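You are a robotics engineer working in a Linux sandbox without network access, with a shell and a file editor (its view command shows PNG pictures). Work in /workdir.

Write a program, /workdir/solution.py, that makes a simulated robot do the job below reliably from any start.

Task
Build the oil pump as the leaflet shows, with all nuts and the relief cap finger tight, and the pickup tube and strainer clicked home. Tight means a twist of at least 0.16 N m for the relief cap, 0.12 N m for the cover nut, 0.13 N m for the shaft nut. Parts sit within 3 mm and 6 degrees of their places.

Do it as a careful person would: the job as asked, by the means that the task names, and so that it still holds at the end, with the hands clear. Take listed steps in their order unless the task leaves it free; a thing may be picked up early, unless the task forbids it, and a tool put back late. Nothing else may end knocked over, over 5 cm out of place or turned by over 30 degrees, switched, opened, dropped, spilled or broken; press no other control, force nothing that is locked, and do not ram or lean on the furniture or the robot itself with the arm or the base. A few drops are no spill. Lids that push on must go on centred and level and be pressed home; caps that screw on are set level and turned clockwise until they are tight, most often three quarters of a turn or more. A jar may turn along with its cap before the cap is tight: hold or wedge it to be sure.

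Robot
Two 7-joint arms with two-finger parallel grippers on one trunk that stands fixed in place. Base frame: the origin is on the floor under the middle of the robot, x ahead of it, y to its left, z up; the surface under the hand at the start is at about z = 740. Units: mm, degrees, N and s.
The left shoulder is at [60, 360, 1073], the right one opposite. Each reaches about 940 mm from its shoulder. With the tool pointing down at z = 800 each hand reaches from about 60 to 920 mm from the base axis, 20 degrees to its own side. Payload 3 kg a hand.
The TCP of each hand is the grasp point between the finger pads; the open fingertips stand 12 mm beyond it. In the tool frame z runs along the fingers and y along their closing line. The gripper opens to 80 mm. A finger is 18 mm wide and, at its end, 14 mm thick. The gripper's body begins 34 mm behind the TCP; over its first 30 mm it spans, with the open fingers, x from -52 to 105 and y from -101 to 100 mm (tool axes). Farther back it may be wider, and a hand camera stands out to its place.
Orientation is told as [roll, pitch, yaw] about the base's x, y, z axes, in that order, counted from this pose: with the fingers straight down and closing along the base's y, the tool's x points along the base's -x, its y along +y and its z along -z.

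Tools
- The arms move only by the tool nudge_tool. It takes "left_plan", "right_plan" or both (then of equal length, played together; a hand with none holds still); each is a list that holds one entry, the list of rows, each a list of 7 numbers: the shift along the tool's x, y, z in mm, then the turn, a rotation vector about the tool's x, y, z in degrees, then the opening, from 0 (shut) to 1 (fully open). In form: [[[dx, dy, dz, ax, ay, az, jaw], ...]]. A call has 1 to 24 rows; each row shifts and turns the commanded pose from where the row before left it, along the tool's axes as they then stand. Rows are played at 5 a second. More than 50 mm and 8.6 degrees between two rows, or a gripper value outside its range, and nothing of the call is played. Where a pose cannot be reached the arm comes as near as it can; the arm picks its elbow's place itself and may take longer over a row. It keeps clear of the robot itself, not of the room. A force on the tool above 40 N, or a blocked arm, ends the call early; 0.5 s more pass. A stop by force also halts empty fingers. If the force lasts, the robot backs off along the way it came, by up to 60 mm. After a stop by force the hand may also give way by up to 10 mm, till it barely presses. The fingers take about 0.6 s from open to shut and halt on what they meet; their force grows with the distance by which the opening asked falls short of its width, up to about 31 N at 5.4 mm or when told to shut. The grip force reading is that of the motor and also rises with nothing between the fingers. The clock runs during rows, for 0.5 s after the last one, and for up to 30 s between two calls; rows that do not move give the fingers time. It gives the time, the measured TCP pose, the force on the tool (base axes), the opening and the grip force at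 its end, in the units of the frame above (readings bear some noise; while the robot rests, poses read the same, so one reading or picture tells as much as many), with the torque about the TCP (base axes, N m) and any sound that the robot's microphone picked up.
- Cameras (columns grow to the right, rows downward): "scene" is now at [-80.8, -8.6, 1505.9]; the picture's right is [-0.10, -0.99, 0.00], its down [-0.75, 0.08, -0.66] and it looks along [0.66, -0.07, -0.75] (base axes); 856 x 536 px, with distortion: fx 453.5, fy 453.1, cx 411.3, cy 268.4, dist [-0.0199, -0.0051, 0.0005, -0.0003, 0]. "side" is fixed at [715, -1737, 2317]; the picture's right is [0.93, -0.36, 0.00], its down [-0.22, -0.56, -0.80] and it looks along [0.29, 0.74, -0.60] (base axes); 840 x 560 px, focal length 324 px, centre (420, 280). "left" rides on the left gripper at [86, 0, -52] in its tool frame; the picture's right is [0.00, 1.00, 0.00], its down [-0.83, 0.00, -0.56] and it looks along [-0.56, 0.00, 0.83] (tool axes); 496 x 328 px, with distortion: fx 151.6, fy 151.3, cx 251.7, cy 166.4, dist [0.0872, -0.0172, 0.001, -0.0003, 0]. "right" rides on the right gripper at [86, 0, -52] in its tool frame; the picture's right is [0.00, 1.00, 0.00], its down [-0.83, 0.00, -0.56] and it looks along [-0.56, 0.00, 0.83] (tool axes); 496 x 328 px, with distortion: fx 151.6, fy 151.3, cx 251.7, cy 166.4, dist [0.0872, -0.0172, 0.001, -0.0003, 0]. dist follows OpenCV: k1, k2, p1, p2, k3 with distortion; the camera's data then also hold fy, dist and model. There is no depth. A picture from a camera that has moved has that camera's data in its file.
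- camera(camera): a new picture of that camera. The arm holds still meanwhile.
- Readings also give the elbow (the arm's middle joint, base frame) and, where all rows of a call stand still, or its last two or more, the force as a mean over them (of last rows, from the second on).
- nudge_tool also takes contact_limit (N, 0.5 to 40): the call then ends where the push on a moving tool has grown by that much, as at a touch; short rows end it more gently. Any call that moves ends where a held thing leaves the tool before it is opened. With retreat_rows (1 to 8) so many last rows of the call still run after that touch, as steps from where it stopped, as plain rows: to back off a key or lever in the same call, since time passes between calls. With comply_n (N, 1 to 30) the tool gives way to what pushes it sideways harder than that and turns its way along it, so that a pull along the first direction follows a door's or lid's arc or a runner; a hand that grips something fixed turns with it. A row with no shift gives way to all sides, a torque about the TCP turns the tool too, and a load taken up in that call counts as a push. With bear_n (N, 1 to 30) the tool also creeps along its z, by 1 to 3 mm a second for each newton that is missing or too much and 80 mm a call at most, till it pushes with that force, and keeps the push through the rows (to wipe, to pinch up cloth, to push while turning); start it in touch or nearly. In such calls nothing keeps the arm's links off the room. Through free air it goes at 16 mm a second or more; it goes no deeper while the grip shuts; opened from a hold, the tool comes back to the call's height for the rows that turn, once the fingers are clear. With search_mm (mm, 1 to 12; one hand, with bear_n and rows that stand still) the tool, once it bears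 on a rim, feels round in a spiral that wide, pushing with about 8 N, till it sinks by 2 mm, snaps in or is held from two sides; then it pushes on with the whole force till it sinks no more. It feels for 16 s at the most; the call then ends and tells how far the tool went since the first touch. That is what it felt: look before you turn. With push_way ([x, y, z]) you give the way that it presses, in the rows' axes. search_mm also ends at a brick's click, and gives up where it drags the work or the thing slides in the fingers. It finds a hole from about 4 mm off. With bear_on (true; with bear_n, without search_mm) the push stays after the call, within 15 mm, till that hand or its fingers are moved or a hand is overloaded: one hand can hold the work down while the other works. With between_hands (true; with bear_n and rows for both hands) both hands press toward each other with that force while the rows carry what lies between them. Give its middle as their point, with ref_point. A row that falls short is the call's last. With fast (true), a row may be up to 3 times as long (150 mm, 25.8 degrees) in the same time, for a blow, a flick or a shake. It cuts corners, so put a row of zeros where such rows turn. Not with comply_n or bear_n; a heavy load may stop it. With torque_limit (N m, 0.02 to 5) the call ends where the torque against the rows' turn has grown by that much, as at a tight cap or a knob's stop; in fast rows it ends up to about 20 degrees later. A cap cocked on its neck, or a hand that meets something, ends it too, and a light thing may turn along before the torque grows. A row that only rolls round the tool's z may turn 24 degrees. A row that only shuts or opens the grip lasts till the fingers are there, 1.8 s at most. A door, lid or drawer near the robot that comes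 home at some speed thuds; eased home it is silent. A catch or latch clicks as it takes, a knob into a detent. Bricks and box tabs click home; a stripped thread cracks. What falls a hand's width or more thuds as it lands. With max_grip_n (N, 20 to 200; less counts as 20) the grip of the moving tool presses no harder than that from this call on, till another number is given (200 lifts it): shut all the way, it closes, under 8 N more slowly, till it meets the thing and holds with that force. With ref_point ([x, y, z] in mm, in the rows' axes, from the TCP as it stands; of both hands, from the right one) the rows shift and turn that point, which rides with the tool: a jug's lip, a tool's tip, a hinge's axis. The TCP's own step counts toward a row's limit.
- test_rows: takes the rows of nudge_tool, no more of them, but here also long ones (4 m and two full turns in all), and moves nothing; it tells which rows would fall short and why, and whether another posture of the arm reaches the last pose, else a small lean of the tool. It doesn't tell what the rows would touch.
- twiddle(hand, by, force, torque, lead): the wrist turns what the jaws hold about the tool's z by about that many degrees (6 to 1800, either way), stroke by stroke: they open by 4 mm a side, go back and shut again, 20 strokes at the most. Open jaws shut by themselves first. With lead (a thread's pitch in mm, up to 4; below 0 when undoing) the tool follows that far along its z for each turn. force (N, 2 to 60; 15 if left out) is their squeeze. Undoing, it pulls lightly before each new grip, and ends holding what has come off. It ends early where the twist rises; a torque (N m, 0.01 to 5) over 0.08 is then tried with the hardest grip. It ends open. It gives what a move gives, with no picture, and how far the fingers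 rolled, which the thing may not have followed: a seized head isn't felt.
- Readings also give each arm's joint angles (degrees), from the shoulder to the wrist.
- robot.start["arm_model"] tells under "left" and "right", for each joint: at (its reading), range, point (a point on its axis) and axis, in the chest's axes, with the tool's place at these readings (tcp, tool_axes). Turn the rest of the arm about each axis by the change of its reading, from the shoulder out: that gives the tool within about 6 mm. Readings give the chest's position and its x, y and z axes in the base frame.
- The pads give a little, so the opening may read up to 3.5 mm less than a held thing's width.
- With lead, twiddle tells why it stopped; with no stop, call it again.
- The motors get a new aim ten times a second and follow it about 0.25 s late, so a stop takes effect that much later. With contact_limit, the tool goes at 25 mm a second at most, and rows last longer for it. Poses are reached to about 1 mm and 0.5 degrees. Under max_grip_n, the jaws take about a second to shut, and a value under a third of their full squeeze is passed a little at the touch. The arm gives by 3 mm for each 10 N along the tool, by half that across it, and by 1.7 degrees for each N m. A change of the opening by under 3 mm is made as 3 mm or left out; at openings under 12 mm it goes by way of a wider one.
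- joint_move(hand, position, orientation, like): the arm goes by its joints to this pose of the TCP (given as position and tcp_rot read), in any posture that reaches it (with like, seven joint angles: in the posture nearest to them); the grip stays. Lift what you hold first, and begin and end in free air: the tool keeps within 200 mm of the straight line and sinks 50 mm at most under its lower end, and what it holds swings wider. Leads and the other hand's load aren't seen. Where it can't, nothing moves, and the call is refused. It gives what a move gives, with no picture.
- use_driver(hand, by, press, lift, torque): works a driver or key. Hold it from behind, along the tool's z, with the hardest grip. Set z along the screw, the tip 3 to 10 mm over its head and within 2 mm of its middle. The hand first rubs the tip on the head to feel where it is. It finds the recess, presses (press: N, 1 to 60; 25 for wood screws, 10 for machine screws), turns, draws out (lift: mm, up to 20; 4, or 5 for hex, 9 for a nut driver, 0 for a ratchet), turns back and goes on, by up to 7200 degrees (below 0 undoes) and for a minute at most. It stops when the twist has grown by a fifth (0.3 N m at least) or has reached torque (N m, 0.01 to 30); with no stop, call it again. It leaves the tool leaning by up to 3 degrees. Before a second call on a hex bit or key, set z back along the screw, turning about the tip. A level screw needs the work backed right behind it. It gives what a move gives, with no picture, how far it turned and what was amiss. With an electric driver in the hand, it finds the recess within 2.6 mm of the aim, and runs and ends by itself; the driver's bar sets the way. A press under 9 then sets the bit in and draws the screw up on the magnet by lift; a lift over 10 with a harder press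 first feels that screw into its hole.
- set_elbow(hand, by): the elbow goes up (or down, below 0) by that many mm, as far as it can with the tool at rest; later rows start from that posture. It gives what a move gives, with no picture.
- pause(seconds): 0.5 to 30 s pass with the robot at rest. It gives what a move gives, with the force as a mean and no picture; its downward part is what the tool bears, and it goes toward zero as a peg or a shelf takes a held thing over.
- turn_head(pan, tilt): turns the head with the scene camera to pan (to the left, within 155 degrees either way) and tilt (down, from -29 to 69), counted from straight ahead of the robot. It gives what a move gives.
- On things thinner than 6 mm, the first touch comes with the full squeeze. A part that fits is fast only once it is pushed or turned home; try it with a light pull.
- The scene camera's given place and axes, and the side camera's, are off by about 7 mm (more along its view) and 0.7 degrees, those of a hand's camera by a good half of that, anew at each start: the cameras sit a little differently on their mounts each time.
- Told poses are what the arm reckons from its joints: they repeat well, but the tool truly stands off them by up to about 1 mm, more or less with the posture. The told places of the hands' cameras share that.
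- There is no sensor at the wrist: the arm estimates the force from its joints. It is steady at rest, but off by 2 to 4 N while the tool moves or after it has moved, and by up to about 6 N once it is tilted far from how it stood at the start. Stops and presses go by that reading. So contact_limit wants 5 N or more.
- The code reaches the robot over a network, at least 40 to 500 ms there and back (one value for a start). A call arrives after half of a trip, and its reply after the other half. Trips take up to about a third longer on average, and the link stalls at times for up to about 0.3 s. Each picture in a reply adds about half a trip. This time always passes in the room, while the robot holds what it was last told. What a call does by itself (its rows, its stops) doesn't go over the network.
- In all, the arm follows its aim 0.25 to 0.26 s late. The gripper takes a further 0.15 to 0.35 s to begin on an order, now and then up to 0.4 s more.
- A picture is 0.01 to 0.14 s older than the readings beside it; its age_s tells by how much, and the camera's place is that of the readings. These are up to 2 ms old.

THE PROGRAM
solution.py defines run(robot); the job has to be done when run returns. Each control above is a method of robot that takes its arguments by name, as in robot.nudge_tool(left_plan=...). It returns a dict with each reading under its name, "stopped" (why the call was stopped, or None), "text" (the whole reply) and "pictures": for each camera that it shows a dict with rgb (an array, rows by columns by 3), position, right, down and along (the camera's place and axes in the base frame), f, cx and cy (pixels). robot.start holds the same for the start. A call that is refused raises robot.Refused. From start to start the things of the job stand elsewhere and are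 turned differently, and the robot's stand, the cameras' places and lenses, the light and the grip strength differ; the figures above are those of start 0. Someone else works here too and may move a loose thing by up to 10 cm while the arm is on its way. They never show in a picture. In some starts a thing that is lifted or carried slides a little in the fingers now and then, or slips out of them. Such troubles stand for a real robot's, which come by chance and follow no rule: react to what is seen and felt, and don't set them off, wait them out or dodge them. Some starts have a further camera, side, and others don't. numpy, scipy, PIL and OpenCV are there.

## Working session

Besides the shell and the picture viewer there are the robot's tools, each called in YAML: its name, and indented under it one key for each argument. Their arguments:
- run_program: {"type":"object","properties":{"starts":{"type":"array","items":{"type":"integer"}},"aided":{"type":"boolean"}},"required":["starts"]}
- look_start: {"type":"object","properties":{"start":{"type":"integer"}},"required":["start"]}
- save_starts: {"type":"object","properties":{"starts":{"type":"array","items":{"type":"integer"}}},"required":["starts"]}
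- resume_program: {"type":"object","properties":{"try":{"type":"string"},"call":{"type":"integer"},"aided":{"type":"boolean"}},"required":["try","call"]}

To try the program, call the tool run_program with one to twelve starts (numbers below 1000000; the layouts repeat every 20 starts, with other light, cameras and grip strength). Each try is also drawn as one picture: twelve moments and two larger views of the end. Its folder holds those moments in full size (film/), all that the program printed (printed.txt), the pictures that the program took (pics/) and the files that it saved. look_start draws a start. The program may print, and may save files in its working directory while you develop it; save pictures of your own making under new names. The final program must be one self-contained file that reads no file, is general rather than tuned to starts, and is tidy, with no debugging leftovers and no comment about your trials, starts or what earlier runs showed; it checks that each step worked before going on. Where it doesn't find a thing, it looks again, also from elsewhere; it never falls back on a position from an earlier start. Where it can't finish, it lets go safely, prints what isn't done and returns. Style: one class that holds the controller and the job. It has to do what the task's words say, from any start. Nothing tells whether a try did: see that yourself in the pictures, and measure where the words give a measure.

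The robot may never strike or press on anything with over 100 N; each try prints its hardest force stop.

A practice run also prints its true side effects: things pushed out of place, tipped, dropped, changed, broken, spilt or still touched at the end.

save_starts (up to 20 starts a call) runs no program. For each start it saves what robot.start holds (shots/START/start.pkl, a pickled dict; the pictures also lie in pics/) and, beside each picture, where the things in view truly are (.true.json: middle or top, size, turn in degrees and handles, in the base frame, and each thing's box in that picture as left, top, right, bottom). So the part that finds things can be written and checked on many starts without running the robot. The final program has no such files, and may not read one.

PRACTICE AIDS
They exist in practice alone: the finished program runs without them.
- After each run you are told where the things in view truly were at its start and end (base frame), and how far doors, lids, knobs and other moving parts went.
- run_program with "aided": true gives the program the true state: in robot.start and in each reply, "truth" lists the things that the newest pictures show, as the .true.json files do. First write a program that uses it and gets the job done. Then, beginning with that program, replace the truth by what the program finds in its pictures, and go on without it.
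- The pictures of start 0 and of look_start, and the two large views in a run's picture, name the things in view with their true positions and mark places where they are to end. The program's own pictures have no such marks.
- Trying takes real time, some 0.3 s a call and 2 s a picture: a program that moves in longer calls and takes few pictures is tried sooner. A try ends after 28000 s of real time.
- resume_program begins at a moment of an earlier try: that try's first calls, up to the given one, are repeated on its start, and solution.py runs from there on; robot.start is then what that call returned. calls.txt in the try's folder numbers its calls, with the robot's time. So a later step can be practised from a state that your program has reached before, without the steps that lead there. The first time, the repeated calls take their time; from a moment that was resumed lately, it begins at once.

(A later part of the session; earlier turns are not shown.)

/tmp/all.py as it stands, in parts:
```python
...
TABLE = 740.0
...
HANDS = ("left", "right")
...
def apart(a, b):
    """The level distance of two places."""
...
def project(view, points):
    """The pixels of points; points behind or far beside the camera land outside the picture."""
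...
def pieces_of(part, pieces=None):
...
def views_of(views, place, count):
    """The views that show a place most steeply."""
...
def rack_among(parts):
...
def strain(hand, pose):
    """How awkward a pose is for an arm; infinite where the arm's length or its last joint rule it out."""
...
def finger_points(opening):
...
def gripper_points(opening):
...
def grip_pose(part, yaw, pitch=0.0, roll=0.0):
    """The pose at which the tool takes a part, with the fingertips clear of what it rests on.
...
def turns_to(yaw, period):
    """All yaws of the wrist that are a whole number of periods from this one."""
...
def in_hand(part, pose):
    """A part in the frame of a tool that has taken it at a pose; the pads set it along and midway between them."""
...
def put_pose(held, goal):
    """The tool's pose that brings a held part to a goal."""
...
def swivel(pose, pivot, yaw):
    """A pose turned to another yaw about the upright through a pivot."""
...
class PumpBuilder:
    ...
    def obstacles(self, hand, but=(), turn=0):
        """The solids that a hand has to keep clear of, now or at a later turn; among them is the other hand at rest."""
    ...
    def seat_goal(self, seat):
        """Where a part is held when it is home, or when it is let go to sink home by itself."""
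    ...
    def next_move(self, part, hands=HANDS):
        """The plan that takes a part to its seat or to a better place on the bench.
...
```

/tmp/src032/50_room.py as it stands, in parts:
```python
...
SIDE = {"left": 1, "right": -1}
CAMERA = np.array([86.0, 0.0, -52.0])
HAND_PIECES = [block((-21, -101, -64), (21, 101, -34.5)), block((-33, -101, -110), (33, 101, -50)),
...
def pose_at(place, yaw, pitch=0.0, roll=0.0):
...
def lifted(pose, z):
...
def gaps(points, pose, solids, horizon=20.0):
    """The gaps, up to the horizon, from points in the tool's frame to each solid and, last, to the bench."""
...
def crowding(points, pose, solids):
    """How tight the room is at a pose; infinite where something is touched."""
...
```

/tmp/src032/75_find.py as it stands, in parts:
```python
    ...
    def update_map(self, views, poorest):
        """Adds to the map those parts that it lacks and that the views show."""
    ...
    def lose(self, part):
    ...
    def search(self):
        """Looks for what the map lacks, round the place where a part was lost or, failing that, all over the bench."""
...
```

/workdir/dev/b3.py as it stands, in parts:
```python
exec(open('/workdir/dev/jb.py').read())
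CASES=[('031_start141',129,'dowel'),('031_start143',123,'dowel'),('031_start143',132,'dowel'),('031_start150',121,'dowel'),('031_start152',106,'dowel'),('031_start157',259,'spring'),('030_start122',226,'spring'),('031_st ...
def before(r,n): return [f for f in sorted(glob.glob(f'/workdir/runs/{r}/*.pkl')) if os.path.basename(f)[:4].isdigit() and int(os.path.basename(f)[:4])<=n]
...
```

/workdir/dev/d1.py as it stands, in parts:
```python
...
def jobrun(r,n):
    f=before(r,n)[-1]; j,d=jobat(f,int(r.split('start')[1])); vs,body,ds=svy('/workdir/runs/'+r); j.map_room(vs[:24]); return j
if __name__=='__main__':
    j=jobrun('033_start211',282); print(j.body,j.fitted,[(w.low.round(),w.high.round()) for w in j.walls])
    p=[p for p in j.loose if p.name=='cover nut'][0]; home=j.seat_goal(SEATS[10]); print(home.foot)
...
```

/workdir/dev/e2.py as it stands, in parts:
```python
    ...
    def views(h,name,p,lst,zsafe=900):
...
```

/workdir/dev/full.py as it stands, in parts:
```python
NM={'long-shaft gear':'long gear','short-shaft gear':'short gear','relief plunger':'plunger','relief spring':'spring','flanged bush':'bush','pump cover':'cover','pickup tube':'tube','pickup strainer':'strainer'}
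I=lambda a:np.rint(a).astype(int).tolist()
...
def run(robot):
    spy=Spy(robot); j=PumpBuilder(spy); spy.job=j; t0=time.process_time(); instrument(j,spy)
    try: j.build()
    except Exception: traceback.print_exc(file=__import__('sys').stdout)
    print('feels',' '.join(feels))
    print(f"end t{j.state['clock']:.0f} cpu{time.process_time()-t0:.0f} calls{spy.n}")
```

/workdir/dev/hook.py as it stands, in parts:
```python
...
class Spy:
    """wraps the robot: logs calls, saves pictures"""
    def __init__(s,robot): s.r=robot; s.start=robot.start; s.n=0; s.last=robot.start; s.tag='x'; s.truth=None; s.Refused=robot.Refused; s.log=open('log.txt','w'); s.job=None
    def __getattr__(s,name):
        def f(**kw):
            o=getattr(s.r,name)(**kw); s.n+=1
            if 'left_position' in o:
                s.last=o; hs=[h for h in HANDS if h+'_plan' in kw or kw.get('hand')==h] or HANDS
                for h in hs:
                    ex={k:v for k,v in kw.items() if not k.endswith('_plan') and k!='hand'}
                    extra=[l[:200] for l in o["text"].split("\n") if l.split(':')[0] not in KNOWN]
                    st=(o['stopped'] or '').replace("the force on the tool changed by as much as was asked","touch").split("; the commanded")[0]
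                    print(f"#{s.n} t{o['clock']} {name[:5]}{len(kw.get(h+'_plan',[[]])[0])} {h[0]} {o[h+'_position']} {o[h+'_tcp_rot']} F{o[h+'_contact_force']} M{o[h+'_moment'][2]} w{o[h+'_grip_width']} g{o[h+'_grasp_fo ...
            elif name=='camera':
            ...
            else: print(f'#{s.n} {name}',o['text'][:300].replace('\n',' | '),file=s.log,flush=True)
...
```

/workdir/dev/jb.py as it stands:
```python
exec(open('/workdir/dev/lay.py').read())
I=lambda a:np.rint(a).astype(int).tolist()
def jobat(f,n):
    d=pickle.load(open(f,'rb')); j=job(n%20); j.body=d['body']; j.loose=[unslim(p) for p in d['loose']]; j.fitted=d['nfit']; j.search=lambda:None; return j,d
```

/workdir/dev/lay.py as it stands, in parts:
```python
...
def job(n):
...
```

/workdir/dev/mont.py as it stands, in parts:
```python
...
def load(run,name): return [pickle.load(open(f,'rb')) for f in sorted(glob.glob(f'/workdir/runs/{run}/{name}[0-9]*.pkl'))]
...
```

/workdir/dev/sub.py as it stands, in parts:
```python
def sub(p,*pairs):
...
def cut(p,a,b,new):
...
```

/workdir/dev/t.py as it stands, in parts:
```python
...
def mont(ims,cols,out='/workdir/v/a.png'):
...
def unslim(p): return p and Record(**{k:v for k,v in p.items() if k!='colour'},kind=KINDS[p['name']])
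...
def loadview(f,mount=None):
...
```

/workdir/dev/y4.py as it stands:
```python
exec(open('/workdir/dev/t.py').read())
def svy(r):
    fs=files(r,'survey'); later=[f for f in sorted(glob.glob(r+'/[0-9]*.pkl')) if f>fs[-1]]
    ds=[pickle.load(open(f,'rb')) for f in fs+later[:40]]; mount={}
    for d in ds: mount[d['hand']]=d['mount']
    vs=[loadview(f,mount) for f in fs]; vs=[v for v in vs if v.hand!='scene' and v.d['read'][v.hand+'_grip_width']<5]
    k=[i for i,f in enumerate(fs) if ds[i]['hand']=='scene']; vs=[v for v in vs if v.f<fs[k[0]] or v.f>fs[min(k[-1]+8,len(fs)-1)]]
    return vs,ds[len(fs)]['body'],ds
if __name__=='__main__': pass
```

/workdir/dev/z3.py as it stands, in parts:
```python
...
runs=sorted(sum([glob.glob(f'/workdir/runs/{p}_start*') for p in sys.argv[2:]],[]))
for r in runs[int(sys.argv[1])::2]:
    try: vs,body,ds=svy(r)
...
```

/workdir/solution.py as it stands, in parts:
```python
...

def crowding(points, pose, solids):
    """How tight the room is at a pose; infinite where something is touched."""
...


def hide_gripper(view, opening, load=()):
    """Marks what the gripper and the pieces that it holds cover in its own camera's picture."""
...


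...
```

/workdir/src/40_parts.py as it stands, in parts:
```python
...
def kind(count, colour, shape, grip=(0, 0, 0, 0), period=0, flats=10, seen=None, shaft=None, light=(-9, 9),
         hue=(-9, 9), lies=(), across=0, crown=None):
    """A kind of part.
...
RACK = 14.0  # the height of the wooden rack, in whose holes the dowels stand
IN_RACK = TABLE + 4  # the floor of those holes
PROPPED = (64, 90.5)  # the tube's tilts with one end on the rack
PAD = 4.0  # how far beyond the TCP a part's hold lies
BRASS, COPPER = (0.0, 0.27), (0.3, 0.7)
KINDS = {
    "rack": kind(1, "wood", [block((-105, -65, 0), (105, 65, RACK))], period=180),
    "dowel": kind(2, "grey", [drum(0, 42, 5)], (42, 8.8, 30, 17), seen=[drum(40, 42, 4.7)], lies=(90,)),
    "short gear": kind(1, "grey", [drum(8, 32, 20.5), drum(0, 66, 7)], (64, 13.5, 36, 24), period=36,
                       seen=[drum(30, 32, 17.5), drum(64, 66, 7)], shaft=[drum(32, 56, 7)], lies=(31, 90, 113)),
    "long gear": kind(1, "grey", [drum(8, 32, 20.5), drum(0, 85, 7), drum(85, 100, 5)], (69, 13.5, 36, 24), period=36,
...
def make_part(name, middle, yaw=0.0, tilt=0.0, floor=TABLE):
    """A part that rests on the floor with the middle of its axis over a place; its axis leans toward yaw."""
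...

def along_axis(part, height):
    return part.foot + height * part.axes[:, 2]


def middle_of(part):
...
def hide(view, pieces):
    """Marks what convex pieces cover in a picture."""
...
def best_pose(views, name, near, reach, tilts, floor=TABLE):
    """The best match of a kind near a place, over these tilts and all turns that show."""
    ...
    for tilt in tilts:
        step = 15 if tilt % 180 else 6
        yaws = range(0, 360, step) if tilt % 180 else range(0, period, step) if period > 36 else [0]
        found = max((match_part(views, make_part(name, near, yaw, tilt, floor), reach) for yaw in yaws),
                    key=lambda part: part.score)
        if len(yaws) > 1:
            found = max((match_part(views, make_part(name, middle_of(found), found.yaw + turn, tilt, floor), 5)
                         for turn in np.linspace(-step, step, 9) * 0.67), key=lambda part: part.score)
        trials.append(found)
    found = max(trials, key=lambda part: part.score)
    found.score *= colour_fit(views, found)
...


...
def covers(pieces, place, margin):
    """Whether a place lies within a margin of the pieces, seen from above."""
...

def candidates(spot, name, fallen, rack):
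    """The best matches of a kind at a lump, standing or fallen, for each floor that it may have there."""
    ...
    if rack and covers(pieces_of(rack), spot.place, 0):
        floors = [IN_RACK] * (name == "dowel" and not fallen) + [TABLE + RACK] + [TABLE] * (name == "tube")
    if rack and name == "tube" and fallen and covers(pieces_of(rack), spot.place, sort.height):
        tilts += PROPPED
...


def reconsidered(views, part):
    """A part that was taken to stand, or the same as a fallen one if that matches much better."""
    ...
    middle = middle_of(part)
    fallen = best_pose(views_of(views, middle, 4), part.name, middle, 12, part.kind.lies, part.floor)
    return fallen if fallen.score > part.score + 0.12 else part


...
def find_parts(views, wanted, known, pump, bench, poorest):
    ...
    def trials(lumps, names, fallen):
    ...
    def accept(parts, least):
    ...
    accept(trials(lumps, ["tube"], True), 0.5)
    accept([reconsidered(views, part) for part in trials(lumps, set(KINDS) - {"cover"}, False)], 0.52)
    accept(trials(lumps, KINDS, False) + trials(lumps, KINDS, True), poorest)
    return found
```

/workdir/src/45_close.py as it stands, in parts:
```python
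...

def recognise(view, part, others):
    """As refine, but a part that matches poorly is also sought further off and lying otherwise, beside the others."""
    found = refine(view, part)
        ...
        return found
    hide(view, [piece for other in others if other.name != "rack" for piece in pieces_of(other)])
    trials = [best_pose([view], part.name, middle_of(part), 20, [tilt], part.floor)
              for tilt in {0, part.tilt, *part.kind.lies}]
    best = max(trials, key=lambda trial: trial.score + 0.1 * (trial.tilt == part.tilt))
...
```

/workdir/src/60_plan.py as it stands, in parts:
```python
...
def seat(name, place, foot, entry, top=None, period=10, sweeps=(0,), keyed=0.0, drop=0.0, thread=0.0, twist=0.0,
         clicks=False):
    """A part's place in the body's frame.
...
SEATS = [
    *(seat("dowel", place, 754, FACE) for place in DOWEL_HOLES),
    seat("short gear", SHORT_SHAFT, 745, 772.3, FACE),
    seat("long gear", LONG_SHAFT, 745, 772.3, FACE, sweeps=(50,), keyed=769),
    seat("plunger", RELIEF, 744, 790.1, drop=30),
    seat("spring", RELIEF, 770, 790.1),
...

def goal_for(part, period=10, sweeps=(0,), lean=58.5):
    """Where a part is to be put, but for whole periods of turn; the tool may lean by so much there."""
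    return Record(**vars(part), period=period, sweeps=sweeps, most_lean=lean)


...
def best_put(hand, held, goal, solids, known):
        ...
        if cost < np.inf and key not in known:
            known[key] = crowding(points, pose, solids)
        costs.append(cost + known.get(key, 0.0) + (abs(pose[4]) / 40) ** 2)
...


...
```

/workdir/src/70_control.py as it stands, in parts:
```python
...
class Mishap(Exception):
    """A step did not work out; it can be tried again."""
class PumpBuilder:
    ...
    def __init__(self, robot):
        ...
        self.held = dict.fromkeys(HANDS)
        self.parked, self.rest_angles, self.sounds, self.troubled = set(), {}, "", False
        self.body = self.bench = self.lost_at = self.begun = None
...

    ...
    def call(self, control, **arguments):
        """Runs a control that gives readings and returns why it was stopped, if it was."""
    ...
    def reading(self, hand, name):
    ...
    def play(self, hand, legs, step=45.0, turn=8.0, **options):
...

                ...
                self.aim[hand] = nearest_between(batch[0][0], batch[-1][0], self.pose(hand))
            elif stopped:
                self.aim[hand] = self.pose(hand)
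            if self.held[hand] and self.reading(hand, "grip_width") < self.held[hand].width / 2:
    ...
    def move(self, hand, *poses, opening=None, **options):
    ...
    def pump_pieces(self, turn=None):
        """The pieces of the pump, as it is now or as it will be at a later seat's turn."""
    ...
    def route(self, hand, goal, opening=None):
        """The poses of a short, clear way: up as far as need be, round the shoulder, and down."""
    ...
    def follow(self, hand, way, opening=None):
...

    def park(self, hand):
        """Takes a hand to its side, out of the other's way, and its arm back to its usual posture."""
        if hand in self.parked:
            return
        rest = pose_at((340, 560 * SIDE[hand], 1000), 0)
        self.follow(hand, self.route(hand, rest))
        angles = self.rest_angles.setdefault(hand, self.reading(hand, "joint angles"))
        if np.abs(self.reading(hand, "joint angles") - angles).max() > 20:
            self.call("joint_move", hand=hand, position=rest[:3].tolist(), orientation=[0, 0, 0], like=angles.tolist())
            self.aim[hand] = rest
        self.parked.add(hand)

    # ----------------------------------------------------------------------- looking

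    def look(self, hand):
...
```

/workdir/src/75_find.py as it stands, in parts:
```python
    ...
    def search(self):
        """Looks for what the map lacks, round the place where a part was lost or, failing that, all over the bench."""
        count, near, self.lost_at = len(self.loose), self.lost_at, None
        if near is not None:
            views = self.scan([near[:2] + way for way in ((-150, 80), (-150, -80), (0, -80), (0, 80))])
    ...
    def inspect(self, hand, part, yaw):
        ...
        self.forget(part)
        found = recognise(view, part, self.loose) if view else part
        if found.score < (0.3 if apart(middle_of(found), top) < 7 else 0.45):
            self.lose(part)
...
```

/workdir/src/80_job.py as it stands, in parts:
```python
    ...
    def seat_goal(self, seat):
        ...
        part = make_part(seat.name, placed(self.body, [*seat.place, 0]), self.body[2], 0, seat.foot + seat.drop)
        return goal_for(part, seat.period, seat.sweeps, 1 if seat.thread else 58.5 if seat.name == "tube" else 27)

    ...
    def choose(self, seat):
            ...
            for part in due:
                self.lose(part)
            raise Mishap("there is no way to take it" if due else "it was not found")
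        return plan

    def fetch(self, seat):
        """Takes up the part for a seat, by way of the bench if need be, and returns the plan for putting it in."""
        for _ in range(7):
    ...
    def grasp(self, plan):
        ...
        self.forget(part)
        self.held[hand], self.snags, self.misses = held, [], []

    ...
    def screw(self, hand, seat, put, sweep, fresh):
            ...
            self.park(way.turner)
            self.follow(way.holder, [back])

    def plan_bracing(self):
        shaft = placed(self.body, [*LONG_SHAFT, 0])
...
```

```bash
cd /workdir; cat > /tmp/e3.py <<'EOF'
exec(open('/workdir/dev/sub.py').read())
cut('70_control.py','    def park(self, hand):','    # ----------------------------------------------------------------------- looking','''    def park(self, hand):
        """Takes a hand to its side, out of the other's way, and its arm back to its usual posture."""
        if hand in self.parked:
            return
        rest = pose_at((340, 560 * SIDE[hand], 1000), 0)
        way = self.route(hand, rest)
        if way is None or self.move(hand, *way):
            self.move(hand, lifted(self.aim[hand], rest[2]))
        if np.abs(self.reading(hand, "joint angles") - REST_ANGLES).max() > 20:
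            self.call("joint_move", hand=hand, position=rest[:3].tolist(), orientation=[0, 0, 0], like=REST_ANGLES)
            self.aim[hand] = rest
        self.parked.add(hand)

''')
sub('70_control.py','''        if stopped:
            raise Mishap(f"the {hand} arm did not arrive''','''        if stopped == "out of reach":
            self.park(hand)
        if stopped:
            raise Mishap(f"the {hand} arm did not arrive''',
'self.parked, self.rest_angles, self.sounds, self.troubled = set(), {}, "", False','self.parked, self.sounds, self.troubled = set(), "", False')
sub('50_room.py','CAMERA = np','REST_ANGLES = [-18, -32, -18, 160, -12, 51, -25]\nCAMERA = np')
sub('80_job.py','''            self.follow(way.holder, [back])
''','''            self.follow(way.holder, [back])
            self.park(way.holder)
''')
EOF
python /tmp/e3.py; cat > dev/d2.py <<'EOF'
exec(open('/workdir/dev/d1.py').read().split("if __name__=='__main__':\n    j=")[0])
r='033_start202'
fs=[f for f in before(r,140)][-18:]; print([os.path.basename(f) for f in fs])
ims=[]
for f in fs:
    v=loadview(f); L=[unslim(q) for q in v.d['loose']]; rack=rack_among(L); im=gam(v.rgb).astype(np.uint8).copy()
    for pc in pieces_of(rack)+[pc for p in L if p.name=='dowel' for pc in pieces_of(p)]:
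        cv2.polylines(im,[cv2.convexHull(project(v,pc).astype(np.int32))],True,(255,0,0),1)
    cv2.putText(im,os.path.basename(f),(4,14),0,.5,(255,255,0)); 
    if int(os.path.basename(f)[:4])>100: ims.append(im)
print(rack.foot,rack.yaw,rack.score)
mont(ims[:9],3)
EOF
python dev/d2.py; dev/lg.sh 033_start202 96 126 150
```

```text
['0083_hover_dowel.pkl', '0087_body.pkl', '0097_nadir_dowel.pkl', '0099_hover_dowel.pkl', '0104_search.pkl', '0107_search.pkl', '0110_search.pkl', '0112_search.pkl', '0116_nadir_dowel.pkl', '0118_hover_dowel.pkl', '0120_nadir_dowel.pkl', '0122_hover_dowel.pkl', '0129_search.pkl', '0131_search.pkl', '0133_search.pkl', '0135_search.pkl', '0137_nadir_dowel.pkl', '0140_search.pkl']
[522.25 168.94 740.  ] 97.005 0.7225287647012458
#96 t196.6 n8 l [543.4,201.4,807.6] [0.1,0.0,-30.3] F[0.7,0.4,1.0] M0.06 w30.1 g0   
#97 camera left nadir_dowel
> inspect dowel 0.83 [0.0,0.0,0.0] true-est [0.4,0.3,0.0] yaw -83.0/0 tilt 0
> plan left direct 1.8 [480,239,786,-30,0,0] [567,-88,796,-42,0,0] 0
#98 t198.3 n2 l [480.0,239.1,815.0] [0.1,-0.2,-30.2] F[1.6,0.0,1.9] M0.0 w30.1 g0   
#99 camera left hover_dowel
#100 t200.2 n6 l [479.9,238.9,786.2] [0.1,0.0,-30.2] F[0.4,-0.8,1.7] M0.2 w30.1 g0 {'cl': 8}  
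#101 t201.4 n1 l [480.0,238.9,786.3] [0.1,0.0,-30.2] F[0.4,-0.8,1.9] M0.2 w8.7 g34   
#102 t202.9 n13 l [483.1,231.7,905.4] [-0.1,0.0,-27.4] F[0.9,-0.7,0.9] M0.1 w0.0 g26  row4: the held thing left the tool ['stopped in row 4 (left hand
> FIT dowel 1
#103 t204.3 n4 l [419.2,312.0,928.5] [-0.2,-0.1,-0.1] F[1.4,-0.1,1.3] M0.16 w0.0 g26   
#104 camera left search
#105 t205.9 n4 l [418.6,151.6,928.5] [0.1,0.0,0.0] F[1.2,1.4,1.1] M0.05 w0.0 g27   
#106 t206.8 set_e0 l [418.9,152.1,928.5] [-0.1,-0.1,-0.1] F[1.5,1.5,1.1] M0.03 w0.0 g26 {'by': 100}  ['left hand out of reach,approached as far as the
#107 camera left search
#108 t208.3 n4 l [569.8,152.1,928.0] [0.0,0.2,-0.1] F[-0.4,-0.3,0.5] M0.2 w0.0 g26   
#109 t209.2 set_e0 l [569.0,152.0,927.7] [-0.1,-0.1,-0.1] F[0.0,-0.2,0.6] M0.2 w0.0 g26 {'by': 100}  ['left hand out of reach,approached as far as the
#110 camera left search
#111 t210.8 n4 l [569.0,311.7,928.6] [-0.3,-0.1,-0.1] F[-0.1,-0.1,0.5] M0.18 w0.0 g27   
#112 camera left search
#113 t215.7 n9 l [339.9,560.5,999.7] [-0.3,-0.3,-0.1] F[1.7,0.6,0.8] M0.15 w0.0 g27   
#114 t217.1 joint0 l [340.0,560.0,1000.2] [-0.1,0.0,-0.1] F[1.2,0.1,0.5] M0.38 w0.0 g26 {'position': [340.0,560.0,1000.0],'orientation': [0,0,0],'like
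#115 t222.1 n22 r [485.5,123.4,818.7] [-0.3,0.0,120.3] F[0.6,-0.2,-0.3] M0.07 w30.1 g0   
#116 camera right nadir_dowel
> inspect dowel 0.54 [10.3,-20.4,0.0] true-est [46.9,-17.3,0.0] yaw -72.0/0 tilt 0
> plan right direct 3.0 [534,37,796,120,0,0] [567,-88,796,138,0,0] 0
#117 t224.0 n3 r [533.3,38.3,826.1] [-0.3,-0.1,120.2] F[1.2,-1.2,-0.5] M-0.06 w30.1 g0   
#118 camera right hover_dowel
#119 t225.9 n2 r [497.1,100.4,817.6] [-0.3,0.0,120.2] F[0.4,-0.6,-0.6] M0.11 w30.1 g0   
#120 camera right nadir_dowel
> inspect dowel 0.84 [8.5,-13.8,0.0] true-est [38.4,-3.4,0.0] yaw -72.0/0 tilt 0
> plan right direct 3.0 [543,23,796,140,0,0] [567,-88,796,138,0,0] 0
#121 t228.4 n5 r [543.3,23.0,825.9] [-0.3,0.1,140.1] F[0.2,-1.8,-1.3] M-0.03 w30.1 g0   
#122 camera right hover_dowel
#123 t231.0 n6 r [541.7,23.6,795.9] [-0.2,0.0,140.2] F[1.9,-0.6,-1.9] M0.12 w30.1 g0 {'cl': 8}  
#124 t232.2 n1 r [541.8,23.7,795.8] [-0.1,0.0,140.1] F[2.6,0.1,-1.8] M0.03 w9.3 g34   
#125 t233.5 n8 r [541.4,18.7,838.2] [0.1,-0.1,139.5] F[-3.0,-0.5,-1.6] M0.09 w0.0 g27  row4: the force on the tool passed its limit at 40 N (the readi
#126 t235.3 n6 r [541.1,18.1,882.5] [0.3,-0.1,139.5] F[-1.0,-1.2,-1.1] M-0.14 w0.0 g26   
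> FIT dowel 1
```

View /workdir/v/a.png

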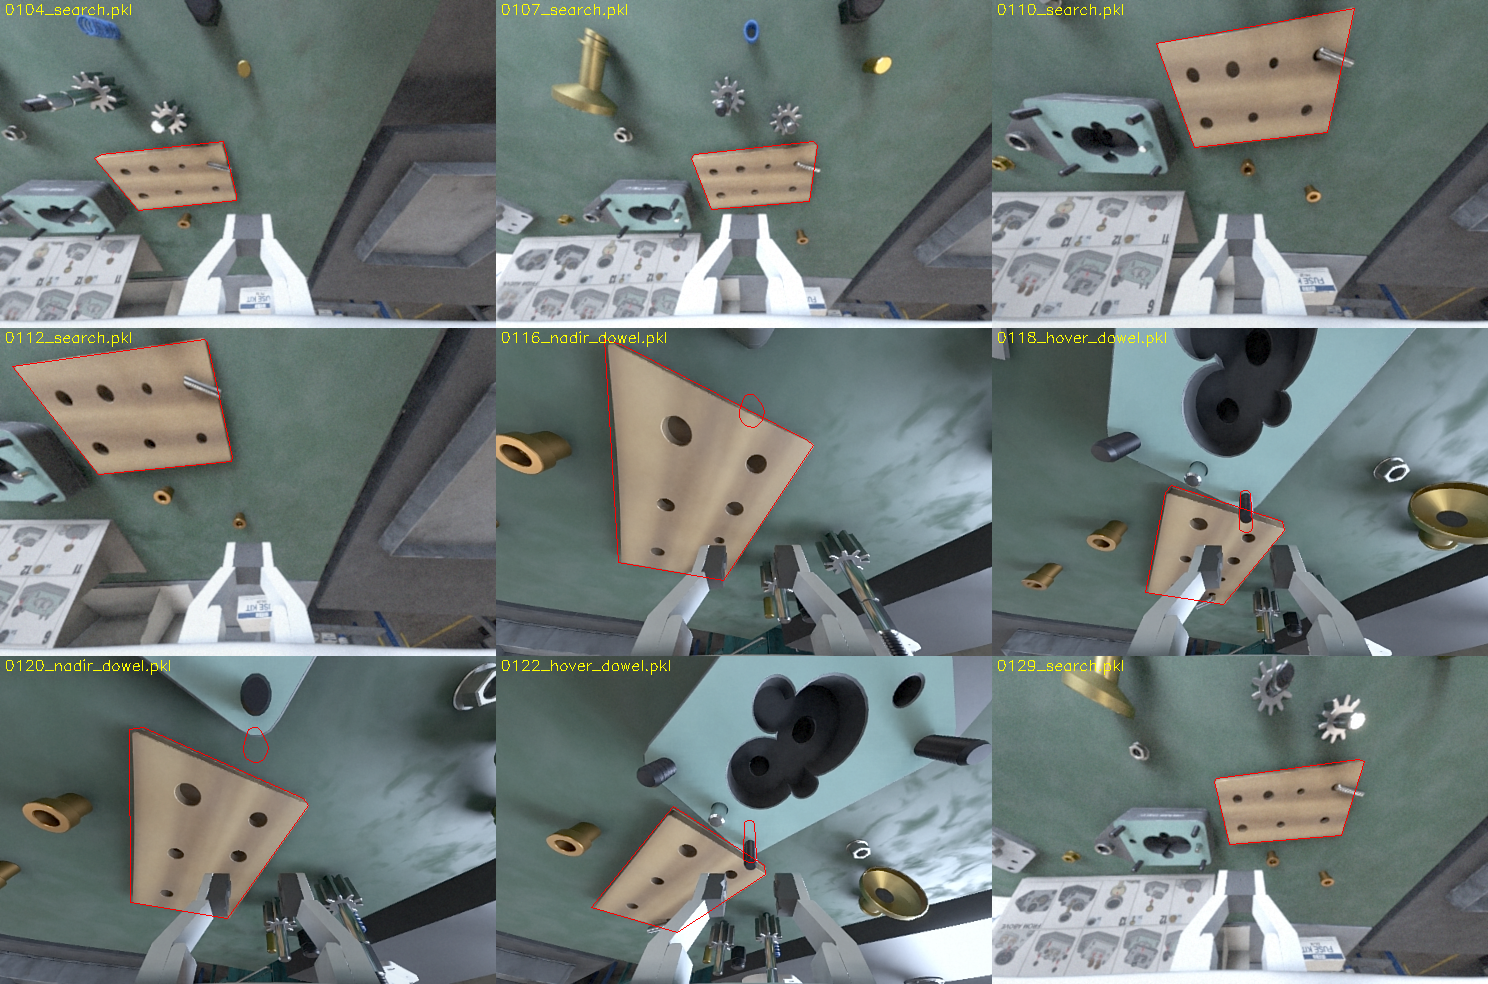

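```bash
cd /workdir; cat > dev/d3.py <<'EOF'
exec(open('/workdir/dev/d1.py').read().split("if __name__=='__main__':\n    j=")[0])
for r,n in (('033_start202',112),('033_start202',137),('033_start202',230),('033_start200',90),('033_start200',93),('032_start174',160)):
    for f in before(r,n)[-2:]:
        d=pickle.load(open(f,'rb')); print(r[-3:],os.path.basename(f),[(t['centre'],t['tilt']) for t in d['truth'] if t['name']=='dowel'])
EOF
python dev/d3.py; grep -n "inspect dowel\|^> plan" runs/033_start200/log.txt | head -8; grep -A3 "DROP dowel" runs/03[12]*/out.txt runs/031*/printed.txt 2>/dev/null| grep found | cut -c1-120
```

```text
202 0110_search.pkl [([483.0, 257.0, 759.0], 90), ([581.0, 20.0, 775.0], 0)]
202 0112_search.pkl [([483.0, 257.0, 759.0], 90), ([581.0, 20.0, 775.0], 0)]
202 0135_search.pkl [([483.0, 257.0, 759.0], 90), ([575.0, 23.0, 775.0], 0)]
202 0137_nadir_dowel.pkl [([483.0, 257.0, 759.0], 90), ([575.0, 23.0, 775.0], 0)]
202 0228_search.pkl [([483.0, 257.0, 759.0], 90), ([570.0, 25.0, 775.0], 0)]
202 0230_search.pkl [([483.0, 257.0, 759.0], 90), ([570.0, 25.0, 775.0], 0)]
200 0087_search.pkl [([624.0, 322.0, 765.0], 0), ([621.0, 250.0, 775.0], 0)]
200 0089_nadir_dowel.pkl [([624.0, 322.0, 765.0], 0), ([621.0, 250.0, 775.0], 0)]
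200 0089_nadir_dowel.pkl [([624.0, 322.0, 765.0], 0), ([621.0, 250.0, 775.0], 0)]
200 0091_hover_dowel.pkl [([624.0, 322.0, 765.0], 0), ([621.0, 250.0, 775.0], 0)]
174 0154_hover_dowel.pkl [([585.0, 280.0, 765.0], 0), ([575.0, 120.0, 762.0], 51)]
174 0158_body.pkl [([566.0, 82.0, 837.0], 1), ([575.0, 120.0, 762.0], 51)]
76:> inspect dowel 0.78 [0.2, -0.4, 0.0] true-est [0.9, 1.0, 0.0] yaw -90.0/0 tilt 0
77:> plan left direct 1.1 [623, 271, 786, -90, 0, 0] [565, -18, 796, -92, 0, 0] 0
94:> inspect dowel 0.81 [0.3, -0.7, 0.0] true-est [0.6, 0.3, 0.0] yaw -117.0/0 tilt 0
95:> plan left direct 1.1 [620, 250, 796, -90, 0, 0] [565, -18, 796, -92, 0, 0] 0
122:> inspect dowel 0.84 [-0.1, -0.7, 0.0] true-est [0.6, 0.7, 0.0] yaw -90.0/0 tilt 0
123:> plan left direct 2.1 [623, 321, 786, -130, 0, 0] [674, -30, 796, -133, 0, 0] 0
128:> inspect dowel 0.84 [0.1, -0.2, 0.0] true-est [0.5, 0.9, 0.0] yaw -90.0/0 tilt 0
129:> plan left direct 2.1 [623, 321, 786, -130, 0, 0] [674, -30, 796, -133, 0, 0] 0
runs/032_start161/out.txt-   found [('dowel', [521, 161, 765], 0, 0.75)]
runs/032_start161/out.txt-   found [('dowel', [542, 60, 775], 0, 0.66)]
runs/032_start163/out.txt-   found [('dowel', [645, 188, 775], 0, 0.7)]
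runs/032_start163/out.txt-   found [('dowel', [637, 231, 775], 0, 0.73)]
runs/032_start165/out.txt-   found [('dowel', [606, 221, 775], 0, 0.57)]
runs/032_start165/out.txt-   found [('dowel', [631, 338, 765], 0, 0.78)]
runs/032_start167/out.txt-   found [('dowel', [546, 35, 761], 0, 0.79)]
runs/032_start167/out.txt-   found [('dowel', [557, 110, 761], 0, 0.69)]
runs/032_start170/out.txt-   found [('dowel', [609, 239, 765], 0, 0.71)]
runs/032_start170/out.txt-   found [('dowel', [603, 189, 765], 0, 0.71)]
runs/032_start172/out.txt-   found [('dowel', [499, -4, 759], 90, 0.61)]
runs/032_start174/out.txt-   found [('dowel', [499, -397, 761], 0, 0.77)]
runs/032_start177/out.txt-   found [('dowel', [688, 254, 765], 0, 0.68)]
runs/032_start177/out.txt-   found [('dowel', [687, 304, 765], 0, 0.61)]
runs/031_start141/printed.txt-   found [('dowel', [531, 105, 775], 0, 0.69)]
runs/031_start141/printed.txt-   found [('dowel', [603, -76, 761], 0, 0.51)]
runs/031_start143/printed.txt-   found [('dowel', [650, 143, 775], 0, 0.73)]
runs/031_start143/printed.txt-   found [('dowel', [532, -151, 745], 90, 0.75)]
runs/031_start145/printed.txt-   found [('dowel', [633, 326, 775], 0, 0.34)]
runs/031_start147/printed.txt-   found [('dowel', [587, 107, 775], 0, 0.59)]
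runs/031_start147/printed.txt-   found [('dowel', [682, 52, 765], 0, 0.24)]
runs/031_start150/printed.txt-   found [('dowel', [586, 197, 765], 0, 0.6)]
runs/031_start152/printed.txt-   found [('dowel', [510, -94, 761], 0, 0.63)]
runs/031_start154/printed.txt-   found [('dowel', [584, 173, 775], 0, 0.65)]
runs/031_start154/printed.txt-   found [('dowel', [580, 38, 761], 0, 0.86)]
runs/031_start157/printed.txt-   found [('dowel', [689, 283, 775], 0, 0.7)]
runs/031_start157/printed.txt-   found [('dowel', [682, 239, 775], 0, 0.72)]
```

```bash
cd /workdir; cat > /tmp/e4.py <<'EOF'
exec(open('/workdir/dev/sub.py').read())
cut('50_room.py','def crowding(','def hide_gripper','''def crowding(points, pose, solids, least=1.5):
    """How tight the room is at a pose; infinite where a gap is narrower than least."""
    *found, over_bench = gaps(points, pose, solids)
    if min(found) < least or over_bench < 0.5:
        return np.inf
    return float(np.exp((4 - np.array(found)) / 3).sum()) + 10 * (min(found) < 1.5)


''')
sub('60_plan.py','''def goal_for(part, period=10, sweeps=(0,), lean=58.5):
    """Where a part is to be put, but for whole periods of turn; the tool may lean by so much there."""
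    return Record(**vars(part), period=period, sweeps=sweeps, most_lean=lean)''','''def goal_for(part, period=10, sweeps=(0,), lean=58.5, gap=1.5):
    """Where a part is to be put, but for whole periods of turn, with the tool's most lean and least gap there."""
    return Record(**vars(part), period=period, sweeps=sweeps, most_lean=lean, least_gap=gap)''',
'known[key] = crowding(points, pose, solids)','known[key] = crowding(points, pose, solids, goal.least_gap)')
sub('80_job.py','''        return goal_for(part, seat.period, seat.sweeps, 1 if seat.thread else 58.5 if seat.name == "tube" else 27)''',
'''        lean = 1 if seat.thread else 58.5 if seat.name == "tube" else 27
        return goal_for(part, seat.period, seat.sweeps, lean, -1.5 if seat.thread else 1.5)''',
'self.held[hand], self.snags, self.misses = held, [], []','self.held[hand], self.snags, self.misses, self.sought = held, [], [], False')
sub('70_control.py','self.parked, self.sounds, self.troubled = set(), "", False','self.parked, self.sounds, self.troubled, self.sought = set(), "", False, False')
sub('75_find.py','''        """Looks for what the map lacks, round the place where a part was lost or, failing that, all over the bench."""
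        count, near, self.lost_at = len(self.loose), self.lost_at, None
''','''        """Looks for what the map lacks: once round the place where a part was lost, else all over the bench."""
        count, near = len(self.loose), None if self.sought else self.lost_at
        self.lost_at, self.sought = None, True
''',
'''        found = recognise(view, part, self.loose) if view else part
        if found.score < (0.3 if apart(middle_of(found), top) < 7 else 0.45):''','''        beside = [piece for other in self.loose if other.name != "rack" for piece in pieces_of(other)]
        found = recognise(view, part, self.pump_pieces() + beside) if view else part
        if found.score < (0.3 if apart(middle_of(found), top) < 7 else 0.45):''',
'''            self.lose(part)
            self.search()
        if len(self.loose) < len(SEATS) + 1:
            self.search()
''','''            self.lose(part)
            self.search()
            self.sought = False
        if len(self.loose) < len(SEATS) + 1:
            self.search()
''')
sub('45_close.py','''def recognise(view, part, others):
    """As refine, but a part that matches poorly is also sought further off and lying otherwise, beside the others."""''','''def recognise(view, part, beside):
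    """As refine, but a part that matches poorly is also sought further off and lying otherwise, beside these pieces."""''',
'''    hide(view, [piece for other in others if other.name != "rack" for piece in pieces_of(other)])
''','''    hide(view, beside)
''','for tilt in {0, part.tilt, *part.kind.lies}]','for tilt in {0, part.tilt, *fallen_tilts(part.name, part.floor)}]')
sub('40_parts.py','''PAD = 4.0''','''LEANING = (50,)  # a dowel's tilt in a wide hole of the rack
PAD = 4.0''',
'''def along_axis(''','''def fallen_tilts(name, floor):
    return KINDS[name].lies + LEANING * (floor == IN_RACK)


def along_axis(''',
'''        step = 15 if tilt % 180 else 6
''','''        step, base = 15 if tilt % 180 else 6, TABLE + RACK if floor == IN_RACK and tilt == 90 else floor
''','make_part(name, near, yaw, tilt, floor), reach)','make_part(name, near, yaw, tilt, base), reach)',
'found.yaw + turn, tilt, floor), 5)','found.yaw + turn, tilt, base), 5)',
'''        floors = [IN_RACK] * (name == "dowel" and not fallen) + [TABLE + RACK] + [TABLE] * (name == "tube")
''','''        floors = [IN_RACK] * (name == "dowel") + [TABLE + RACK] + [TABLE] * (name == "tube")
        if name == "dowel" and fallen:
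            floors, tilts = [IN_RACK], fallen_tilts(name, IN_RACK)
''',
'part.name, middle, 12, part.kind.lies, part.floor)','part.name, middle, 12, fallen_tilts(part.name, part.floor), part.floor)',
'''    accept([reconsidered(views, part) for part in trials(lumps, set(KINDS) - {"cover"}, False)], 0.52)
''','''    if len(wanted) > 2:
        accept([reconsidered(views, part) for part in trials(lumps, set(KINDS) - {"cover"}, False)], 0.52)
''')
EOF
python /tmp/e4.py; cat > dev/d4.py <<'EOF'
exec(open('/workdir/dev/d1.py').read().split("if __name__=='__main__':\n    j=")[0])
import re
BEN={}
def searches(r):
    "groups of search pictures"
    g=[]; last=False
    for f in before(r,9999):
        s='search' in f
        if s and not last: g.append([])
        if s: g[-1].append(f)
        last=s
    return g
def redo(r,fs,poorest=.36):
    vs=[loadview(f) for f in fs]; d=vs[0].d; j,_=jobat(fs[0],int(r.split('start')[1])); t0=time.time(); old=list(j.loose)
    j.update_map(vs,poorest); T=[t for v in vs for t in v.d['truth'] or []]; o=[]
    for p in j.loose:
        if all(p is not q for q in old):
            c=[t for t in T if NM.get(t['name'],t['name'])==p.name]; t=min(c,key=lambda t:apart(t['centre'],middle_of(p))) if c else None
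            o.append(f"{p.name} {p.tilt} {p.score:.2f} "+(f"err {I(middle_of(p)-t['centre'])} ttilt {t['tilt']}"+' BAD'*(np.abs(middle_of(p)-t['centre']).max()>6) if t else f'{I(middle_of(p))} no truth'))
    print(r[:3],r[-3:],os.path.basename(fs[0])[:4],len(fs),round(time.time()-t0),o,flush=True)
if __name__=='__main__':
    for r in sys.argv[2:]:
        for g in searches(r)[:int(sys.argv[1])]: redo(r,g[:4])
EOF
time python dev/d4.py 3 033_start202 033_start200 032_start174 032_start172 031_start145 031_start147 2>&1 | tail -20
```

```text
Traceback (most recent call last):
  File "/workdir/dev/d4.py", line 23, in <module>
    for g in searches(r)[:int(sys.argv[1])]: redo(r,g[:4])
                                             ~~~~^^^^^^^^^
  File "/workdir/dev/d4.py", line 19, in redo
    o.append(f"{p.name} {p.tilt} {p.score:.2f} "+(f"err {I(middle_of(p)-t['centre'])} ttilt {t['tilt']}"+' BAD'*(np.abs(middle_of(p)-t['centre']).max()>6) if t else f'{I(middle_of(p))} no truth'))
                                                                                                         ~~~~~~^^~~~~~~~~~~~~~~~~~~~~~~~~~~~~~~~~~~~~~~~~~
TypeError: can't multiply sequence by non-int of type 'numpy.bool'
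real	0m14.889s
user	0m15.230s
sys	0m0.179s
```

```bash
cd /workdir; sed -i "s/' BAD'\*(np.abs/' BAD'*bool(np.abs/" dev/d4.py; (timeout 400 python dev/d4.py 3 033_start202 033_start200 032_start174 > /tmp/o1 2>&1 &  timeout 400 python dev/d4.py 2 032_start172 031_start145 031_start147 032_start165 > /tmp/o2 2>&1; wait); cat /tmp/o1 /tmp/o2
```

```text
033 202 0104 4 15 ['dowel 90 0.80 err [0, 1, 0] ttilt 90']
033 202 0129 4 12 ['dowel 90 0.82 err [6, 11, -14] ttilt 90 BAD']
033 202 0140 4 15 ['dowel 90 0.78 err [0, 0, 0] ttilt 90']
033 200 0081 4 16 ['dowel 0 0.63 err [-1, 0, 0] ttilt 0']
032 174 0094 4 13 ['dowel 50 0.49 err [-1, 1, -1] ttilt 51']
032 174 0172 4 3 []
032 174 0249 4 14 ['dowel 50 0.47 err [0, 1, -1] ttilt 51']
032 172 0084 4 13 ['dowel 90 0.61 err [-1, 0, 0] ttilt 90']
032 172 0127 4 8 ['dowel 90 0.78 err [0, 0, 0] ttilt 90']
031 145 0081 4 6 ['dowel 90 0.38 err [-161, 143, -14] ttilt 90 BAD']
031 145 0092 4 15 ['dowel 90 0.37 err [-34, -109, -20] ttilt 0 BAD']
031 147 0084 4 11 ['dowel 0 0.59 err [0, 1, 0] ttilt 0']
031 147 0117 4 6 []
032 165 0080 4 13 ['dowel 0 0.57 err [0, 0, 0] ttilt 0']
032 165 0113 4 16 ['dowel 0 0.78 err [-1, 0, 0] ttilt 0']
```

```bash
cd /workdir; cat > /tmp/e5.py <<'EOF'
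exec(open('/workdir/dev/sub.py').read())
cut('40_parts.py','def candidates(','def reconsidered(','''def floors_at(place, name, fallen, wood):
    """The heights on which a part near a place may rest, the likeliest first; wood are the rack's pieces."""
    if not wood or not covers(wood, place, 15):
        return [TABLE]
    on_rack = [IN_RACK] * (name == "dowel") + [TABLE + RACK] * (name != "dowel" or not fallen)
    beside = [TABLE] * (name == "tube" or not covers(wood, place, -15))
    return on_rack + beside if covers(wood, place, 0) else beside + on_rack


def candidates(spot, name, fallen, rack):
    """The best matches of a kind at a lump, standing or fallen, for each floor that it may have there."""
    sort, wood = KINDS[name], rack and pieces_of(rack)
    if sort.colour != spot.colour or fallen > len(sort.lies) or not sort.radius / 4 - 2 < spot.radius < sort.radius + 12:
        return
    reach = 12 + sort.height / 2 * (sort.height > 60) if fallen else max(12, sort.radius / 3)
    propped = PROPPED if wood and name == "tube" and covers(wood, spot.place, sort.height) else ()
    for rank, floor in enumerate(floors_at(spot.place, name, fallen, wood)):
        tilts = fallen_tilts(name, floor) + propped if fallen else (0,)
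        found = best_pose(spot.views[:4 if fallen else 6], name, spot.place, reach, tilts, floor)
        found.score -= 0.05 * rank + 0.13 * (fallen and "gear" in name)
        if not wood or (name == "tube" and floor == TABLE) or covers(wood, middle_of(found), 2) == (floor > TABLE):
            yield found


''')
EOF
python /tmp/e5.py; sed -i 's/or fallen > len(sort.lies) or not/or (fallen and not sort.lies) or not/' src/40_parts.py; cat > dev/d5.py <<'EOF'
exec(open('/workdir/dev/d4.py').read().split("if __name__=='__main__':\n    for r")[0])
def pl(j,p):
    t0=time.time(); q=j.next_move(p); print(p.name,p.tilt,p.floor,q and (q.hand,q.direct,q.rough,round(q.cost,1),I(q.pick),I(q.put),q.sweep,q.goal.tilt),round(time.time()-t0,1),flush=True)
if __name__=='__main__':
  for r,k in (('033_start202',1),('032_start174',0)):
    fs=searches(r)[k][:4]; vs=[loadview(f) for f in fs]; j,_=jobat(fs[0],int(r[-3:])); j.update_map(vs,.36); print(j.loose[-1].score,middle_of(j.loose[-1])); pl(j,j.loose[-1])
  j=jobrun('033_start211',282); j.fitted=10; j.loose=[p for p in j.loose if p.name!='bush']; pl(j,[p for p in j.loose if p.name=='cover nut'][0])
EOF
time python dev/d5.py; cat > dev/d6.py <<'EOF'
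exec(open('/workdir/dev/jb.py').read())
for n in range(int(sys.argv[1]),20,2):
    j=job(n); j.loose=[]; o=[]
    for k,s in enumerate(SEATS):
        if not s.thread: continue
        j.fitted=k; p=make_part(s.name,(500,0)); held=in_hand(p,grip_pose(p,0)); home=j.seat_goal(s); first=put_pose(held,home); best=-9
        pts=np.vstack([gripper_points(held.release),finger_points(held.width)])
        for hand in HANDS:
            S=j.obstacles(hand); P=[swivel(first,middle_of(home),y) for y in turns_to(first[3],5)]
            g=np.array([gaps(pts,q,S)[:-1].min() if strain(hand,q)<np.inf else -9 for q in P]); best=max(best,max(g[i:i+13].min() for i in range(len(g)-12)))
        o.append(round(best,1))
    print(n,[float(a) for a in o],flush=True)
EOF
(python dev/d6.py 0 > /tmp/o1 & python dev/d6.py 1 > /tmp/o2; wait); sort -n /tmp/o1 /tmp/o2
```

```text
0.7478369606329034 [480.12 247.82 761.33]
dowel 50 744.0 ('right', False, False, np.float64(1.1), [474, 235, 776, 63, -15, 0], [450, -170, 782, 0, 28, 0], 0, 7) 0.6
0.487436961866498 [574.29 121.13 761.33]
dowel 50 744.0 ('left', False, False, np.float64(1.4), [574, 107, 776, -90, 20, 0], [449, 310, 782, -180, -23, 0], 0, 7) 0.6
cover nut 0 740.0 ('right', True, False, np.float64(18.1), [743, -287, 756, 60, 0, 0], [730, -140, 807, -3, 0, 0], 60, 0) 0.9
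0 [2.8, 2.8, 2.8, 2.8, 2.8, 4.1]
1 [2.8, 2.8, 2.8, 2.8, 2.8, 4.1]
2 [2.8, 2.8, 2.8, 2.8, 2.8, 4.1]
3 [2.8, 2.8, 2.8, 2.8, 2.8, 4.1]
4 [2.8, 2.8, 2.8, 2.8, 2.8, 4.1]
5 [2.8, 2.8, 2.8, 2.8, 2.8, 4.1]
6 [2.8, 2.8, 2.8, 2.8, 2.8, 4.1]
7 [2.8, 2.8, 2.8, 2.8, 2.8, 4.1]
8 [2.8, 2.8, 2.8, 2.8, 2.8, 4.1]
9 [2.8, 2.8, 2.8, 2.8, 2.8, 4.1]
10 [2.8, 2.8, 2.8, 2.8, 2.8, 4.1]
11 [2.8, 2.6, 2.8, 2.8, 2.8, 4.1]
12 [2.8, 2.8, 2.8, 2.8, 2.8, 4.1]
13 [2.8, 2.8, 2.8, 2.8, 2.8, 4.1]
14 [2.8, 2.8, 2.8, 2.8, 2.8, 4.1]
15 [2.8, 2.8, 2.8, 2.8, 2.8, 4.1]
16 [2.8, 2.8, 2.8, 2.8, 2.8, 4.1]
17 [2.8, 2.8, 2.8, 2.8, 2.8, 4.1]
18 [2.8, 2.8, 2.8, 2.8, 2.8, 4.1]
19 [2.8, 2.8, 2.8, 2.8, 2.8, 4.1]
real	0m36.152s
user	0m36.827s
sys	0m0.330s
```

```bash
cd /workdir; cat > dev/d7.py <<'EOF'
exec(open('/workdir/dev/d4.py').read().split("if __name__=='__main__':\n    for r")[0])
for r,ks,at in (('033_start202',(0,1,2,3),(483,257,759)),('032_start174',(0,2),(575,120,762))):
    for k in ks:
        vs=[loadview(f) for f in searches(r)[k][:4]]; vs=views_of(vs,np.array(at,float),4)
        print(r[-3:],k,[(t,round(p.score,2),I(middle_of(p)-at)) for t in (0,50,90) for p in [best_pose(vs,'dowel',at,14,[t],IN_RACK)]])
for f in [f for f in before('033_start202',300) if 'nadir' in f][2:]:
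    v=loadview(f)
    if apart(v.place,at:=(483,257,759))<60: print(os.path.basename(f),[(t,round(p.score,2),I(middle_of(p)-at)) for t in (0,50,90) for p in [best_pose([v],'dowel',at,20,[t],IN_RACK)]])
EOF
python dev/d7.py
```

```text
202 0 [(0, 0.23, [-4, -7, 6]), (50, 0.56, [-1, 1, 2]), (90, 0.8, [0, 1, 0])]
202 1 [(0, 0.73, [-6, -4, 6]), (50, 0.74, [-3, -9, 2]), (90, 0.73, [0, 1, 0])]
202 2 [(0, 0.21, [4, 6, 6]), (50, 0.51, [0, 0, 2]), (90, 0.78, [0, 0, 0])]
202 3 [(0, 0.51, [-1, 2, 6]), (50, 0.59, [0, -1, 2]), (90, 0.73, [0, 1, 0])]
174 0 [(0, 0.23, [-1, -7, 3]), (50, 0.49, [-1, 1, -1]), (90, 0.3, [-2, 0, -3])]
174 2 [(0, 0.23, [-2, -8, 3]), (50, 0.48, [-1, 1, -1]), (90, 0.24, [-2, 1, -3])]
0137_nadir_dowel.pkl [(0, 0.56, [-7, -10, 6]), (50, 0.68, [-1, -2, 2]), (90, 0.67, [0, 0, 0])]
0164_nadir_dowel.pkl [(0, 0.57, [-6, -8, 6]), (50, 0.66, [-1, -2, 2]), (90, 0.69, [0, 0, 0])]
0201_nadir_dowel.pkl [(0, 0.56, [-6, -10, 6]), (50, 0.67, [-1, -2, 2]), (90, 0.69, [0, 0, 0])]
```

```bash
cd /workdir; cat > /tmp/e6.py <<'EOF'
exec(open('/workdir/dev/sub.py').read())
sub('40_parts.py','''        trials.append(found)
''','''        found.score -= 0.12 * (tilt in LEANING)
        trials.append(found)
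''')
s=open('/workdir/dev/hook.py').read()
if 'process_time' not in s:
    s=s.replace("            o=getattr(s.r,name)(**kw); s.n+=1\n","            if time.process_time()-s.t0>(s.budget): raise RuntimeError('cpu budget')\n            o=getattr(s.r,name)(**kw); s.n+=1\n").replace("s.job=None","s.job=None; s.t0=time.process_time(); s.budget=600")
    open('/workdir/dev/hook.py','w').write(s)
EOF
python /tmp/e6.py; sed -i 's/def redo(r,fs,poorest=.36)/def redo(r,fs,poorest=.36)/' dev/d4.py; ./mk.sh dev/hook.py dev/full.py; cp -r src /tmp/src034; (timeout 300 python dev/d4.py 2 033_start202 032_start174 > /tmp/o1 2>&1 & timeout 300 python - > /tmp/o2 2>&1 <<'EOF'
import sys; sys.argv=['x','0','zzz']
src=open('/workdir/dev/z3.py').read().replace("for r in runs[int(sys.argv[1])::2]","for r in ['/workdir/runs/033_start207','/workdir/runs/033_start203','/workdir/runs/033_start201','/workdir/runs/033_start202']")
exec(src)
EOF
wait); cat /tmp/o1 /tmp/o2
```

```text
033 202 0104 4 23 ['dowel 90 0.80 err [0, 1, 0] ttilt 90']
033 202 0129 4 15 ['dowel 90 0.74 err [1, 2, 0] ttilt 90']
032 174 0094 4 19 ['dowel 50 0.37 err [-1, 1, -1] ttilt 51']
032 174 0172 4 4 []
033_start207 24 19 44 low [] rack [0.67]  
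033_start203 24 19 97 low [('tube', 77.1, 0.5), ('long gear', 0, 0.51)] rack [0.58]  
033_start201 24 19 77 low [('short gear', 113, 0.51)] rack [0.68]  
033_start202 24 19 28 low [('long gear', 0, 0.54)] rack [0.72]  
```

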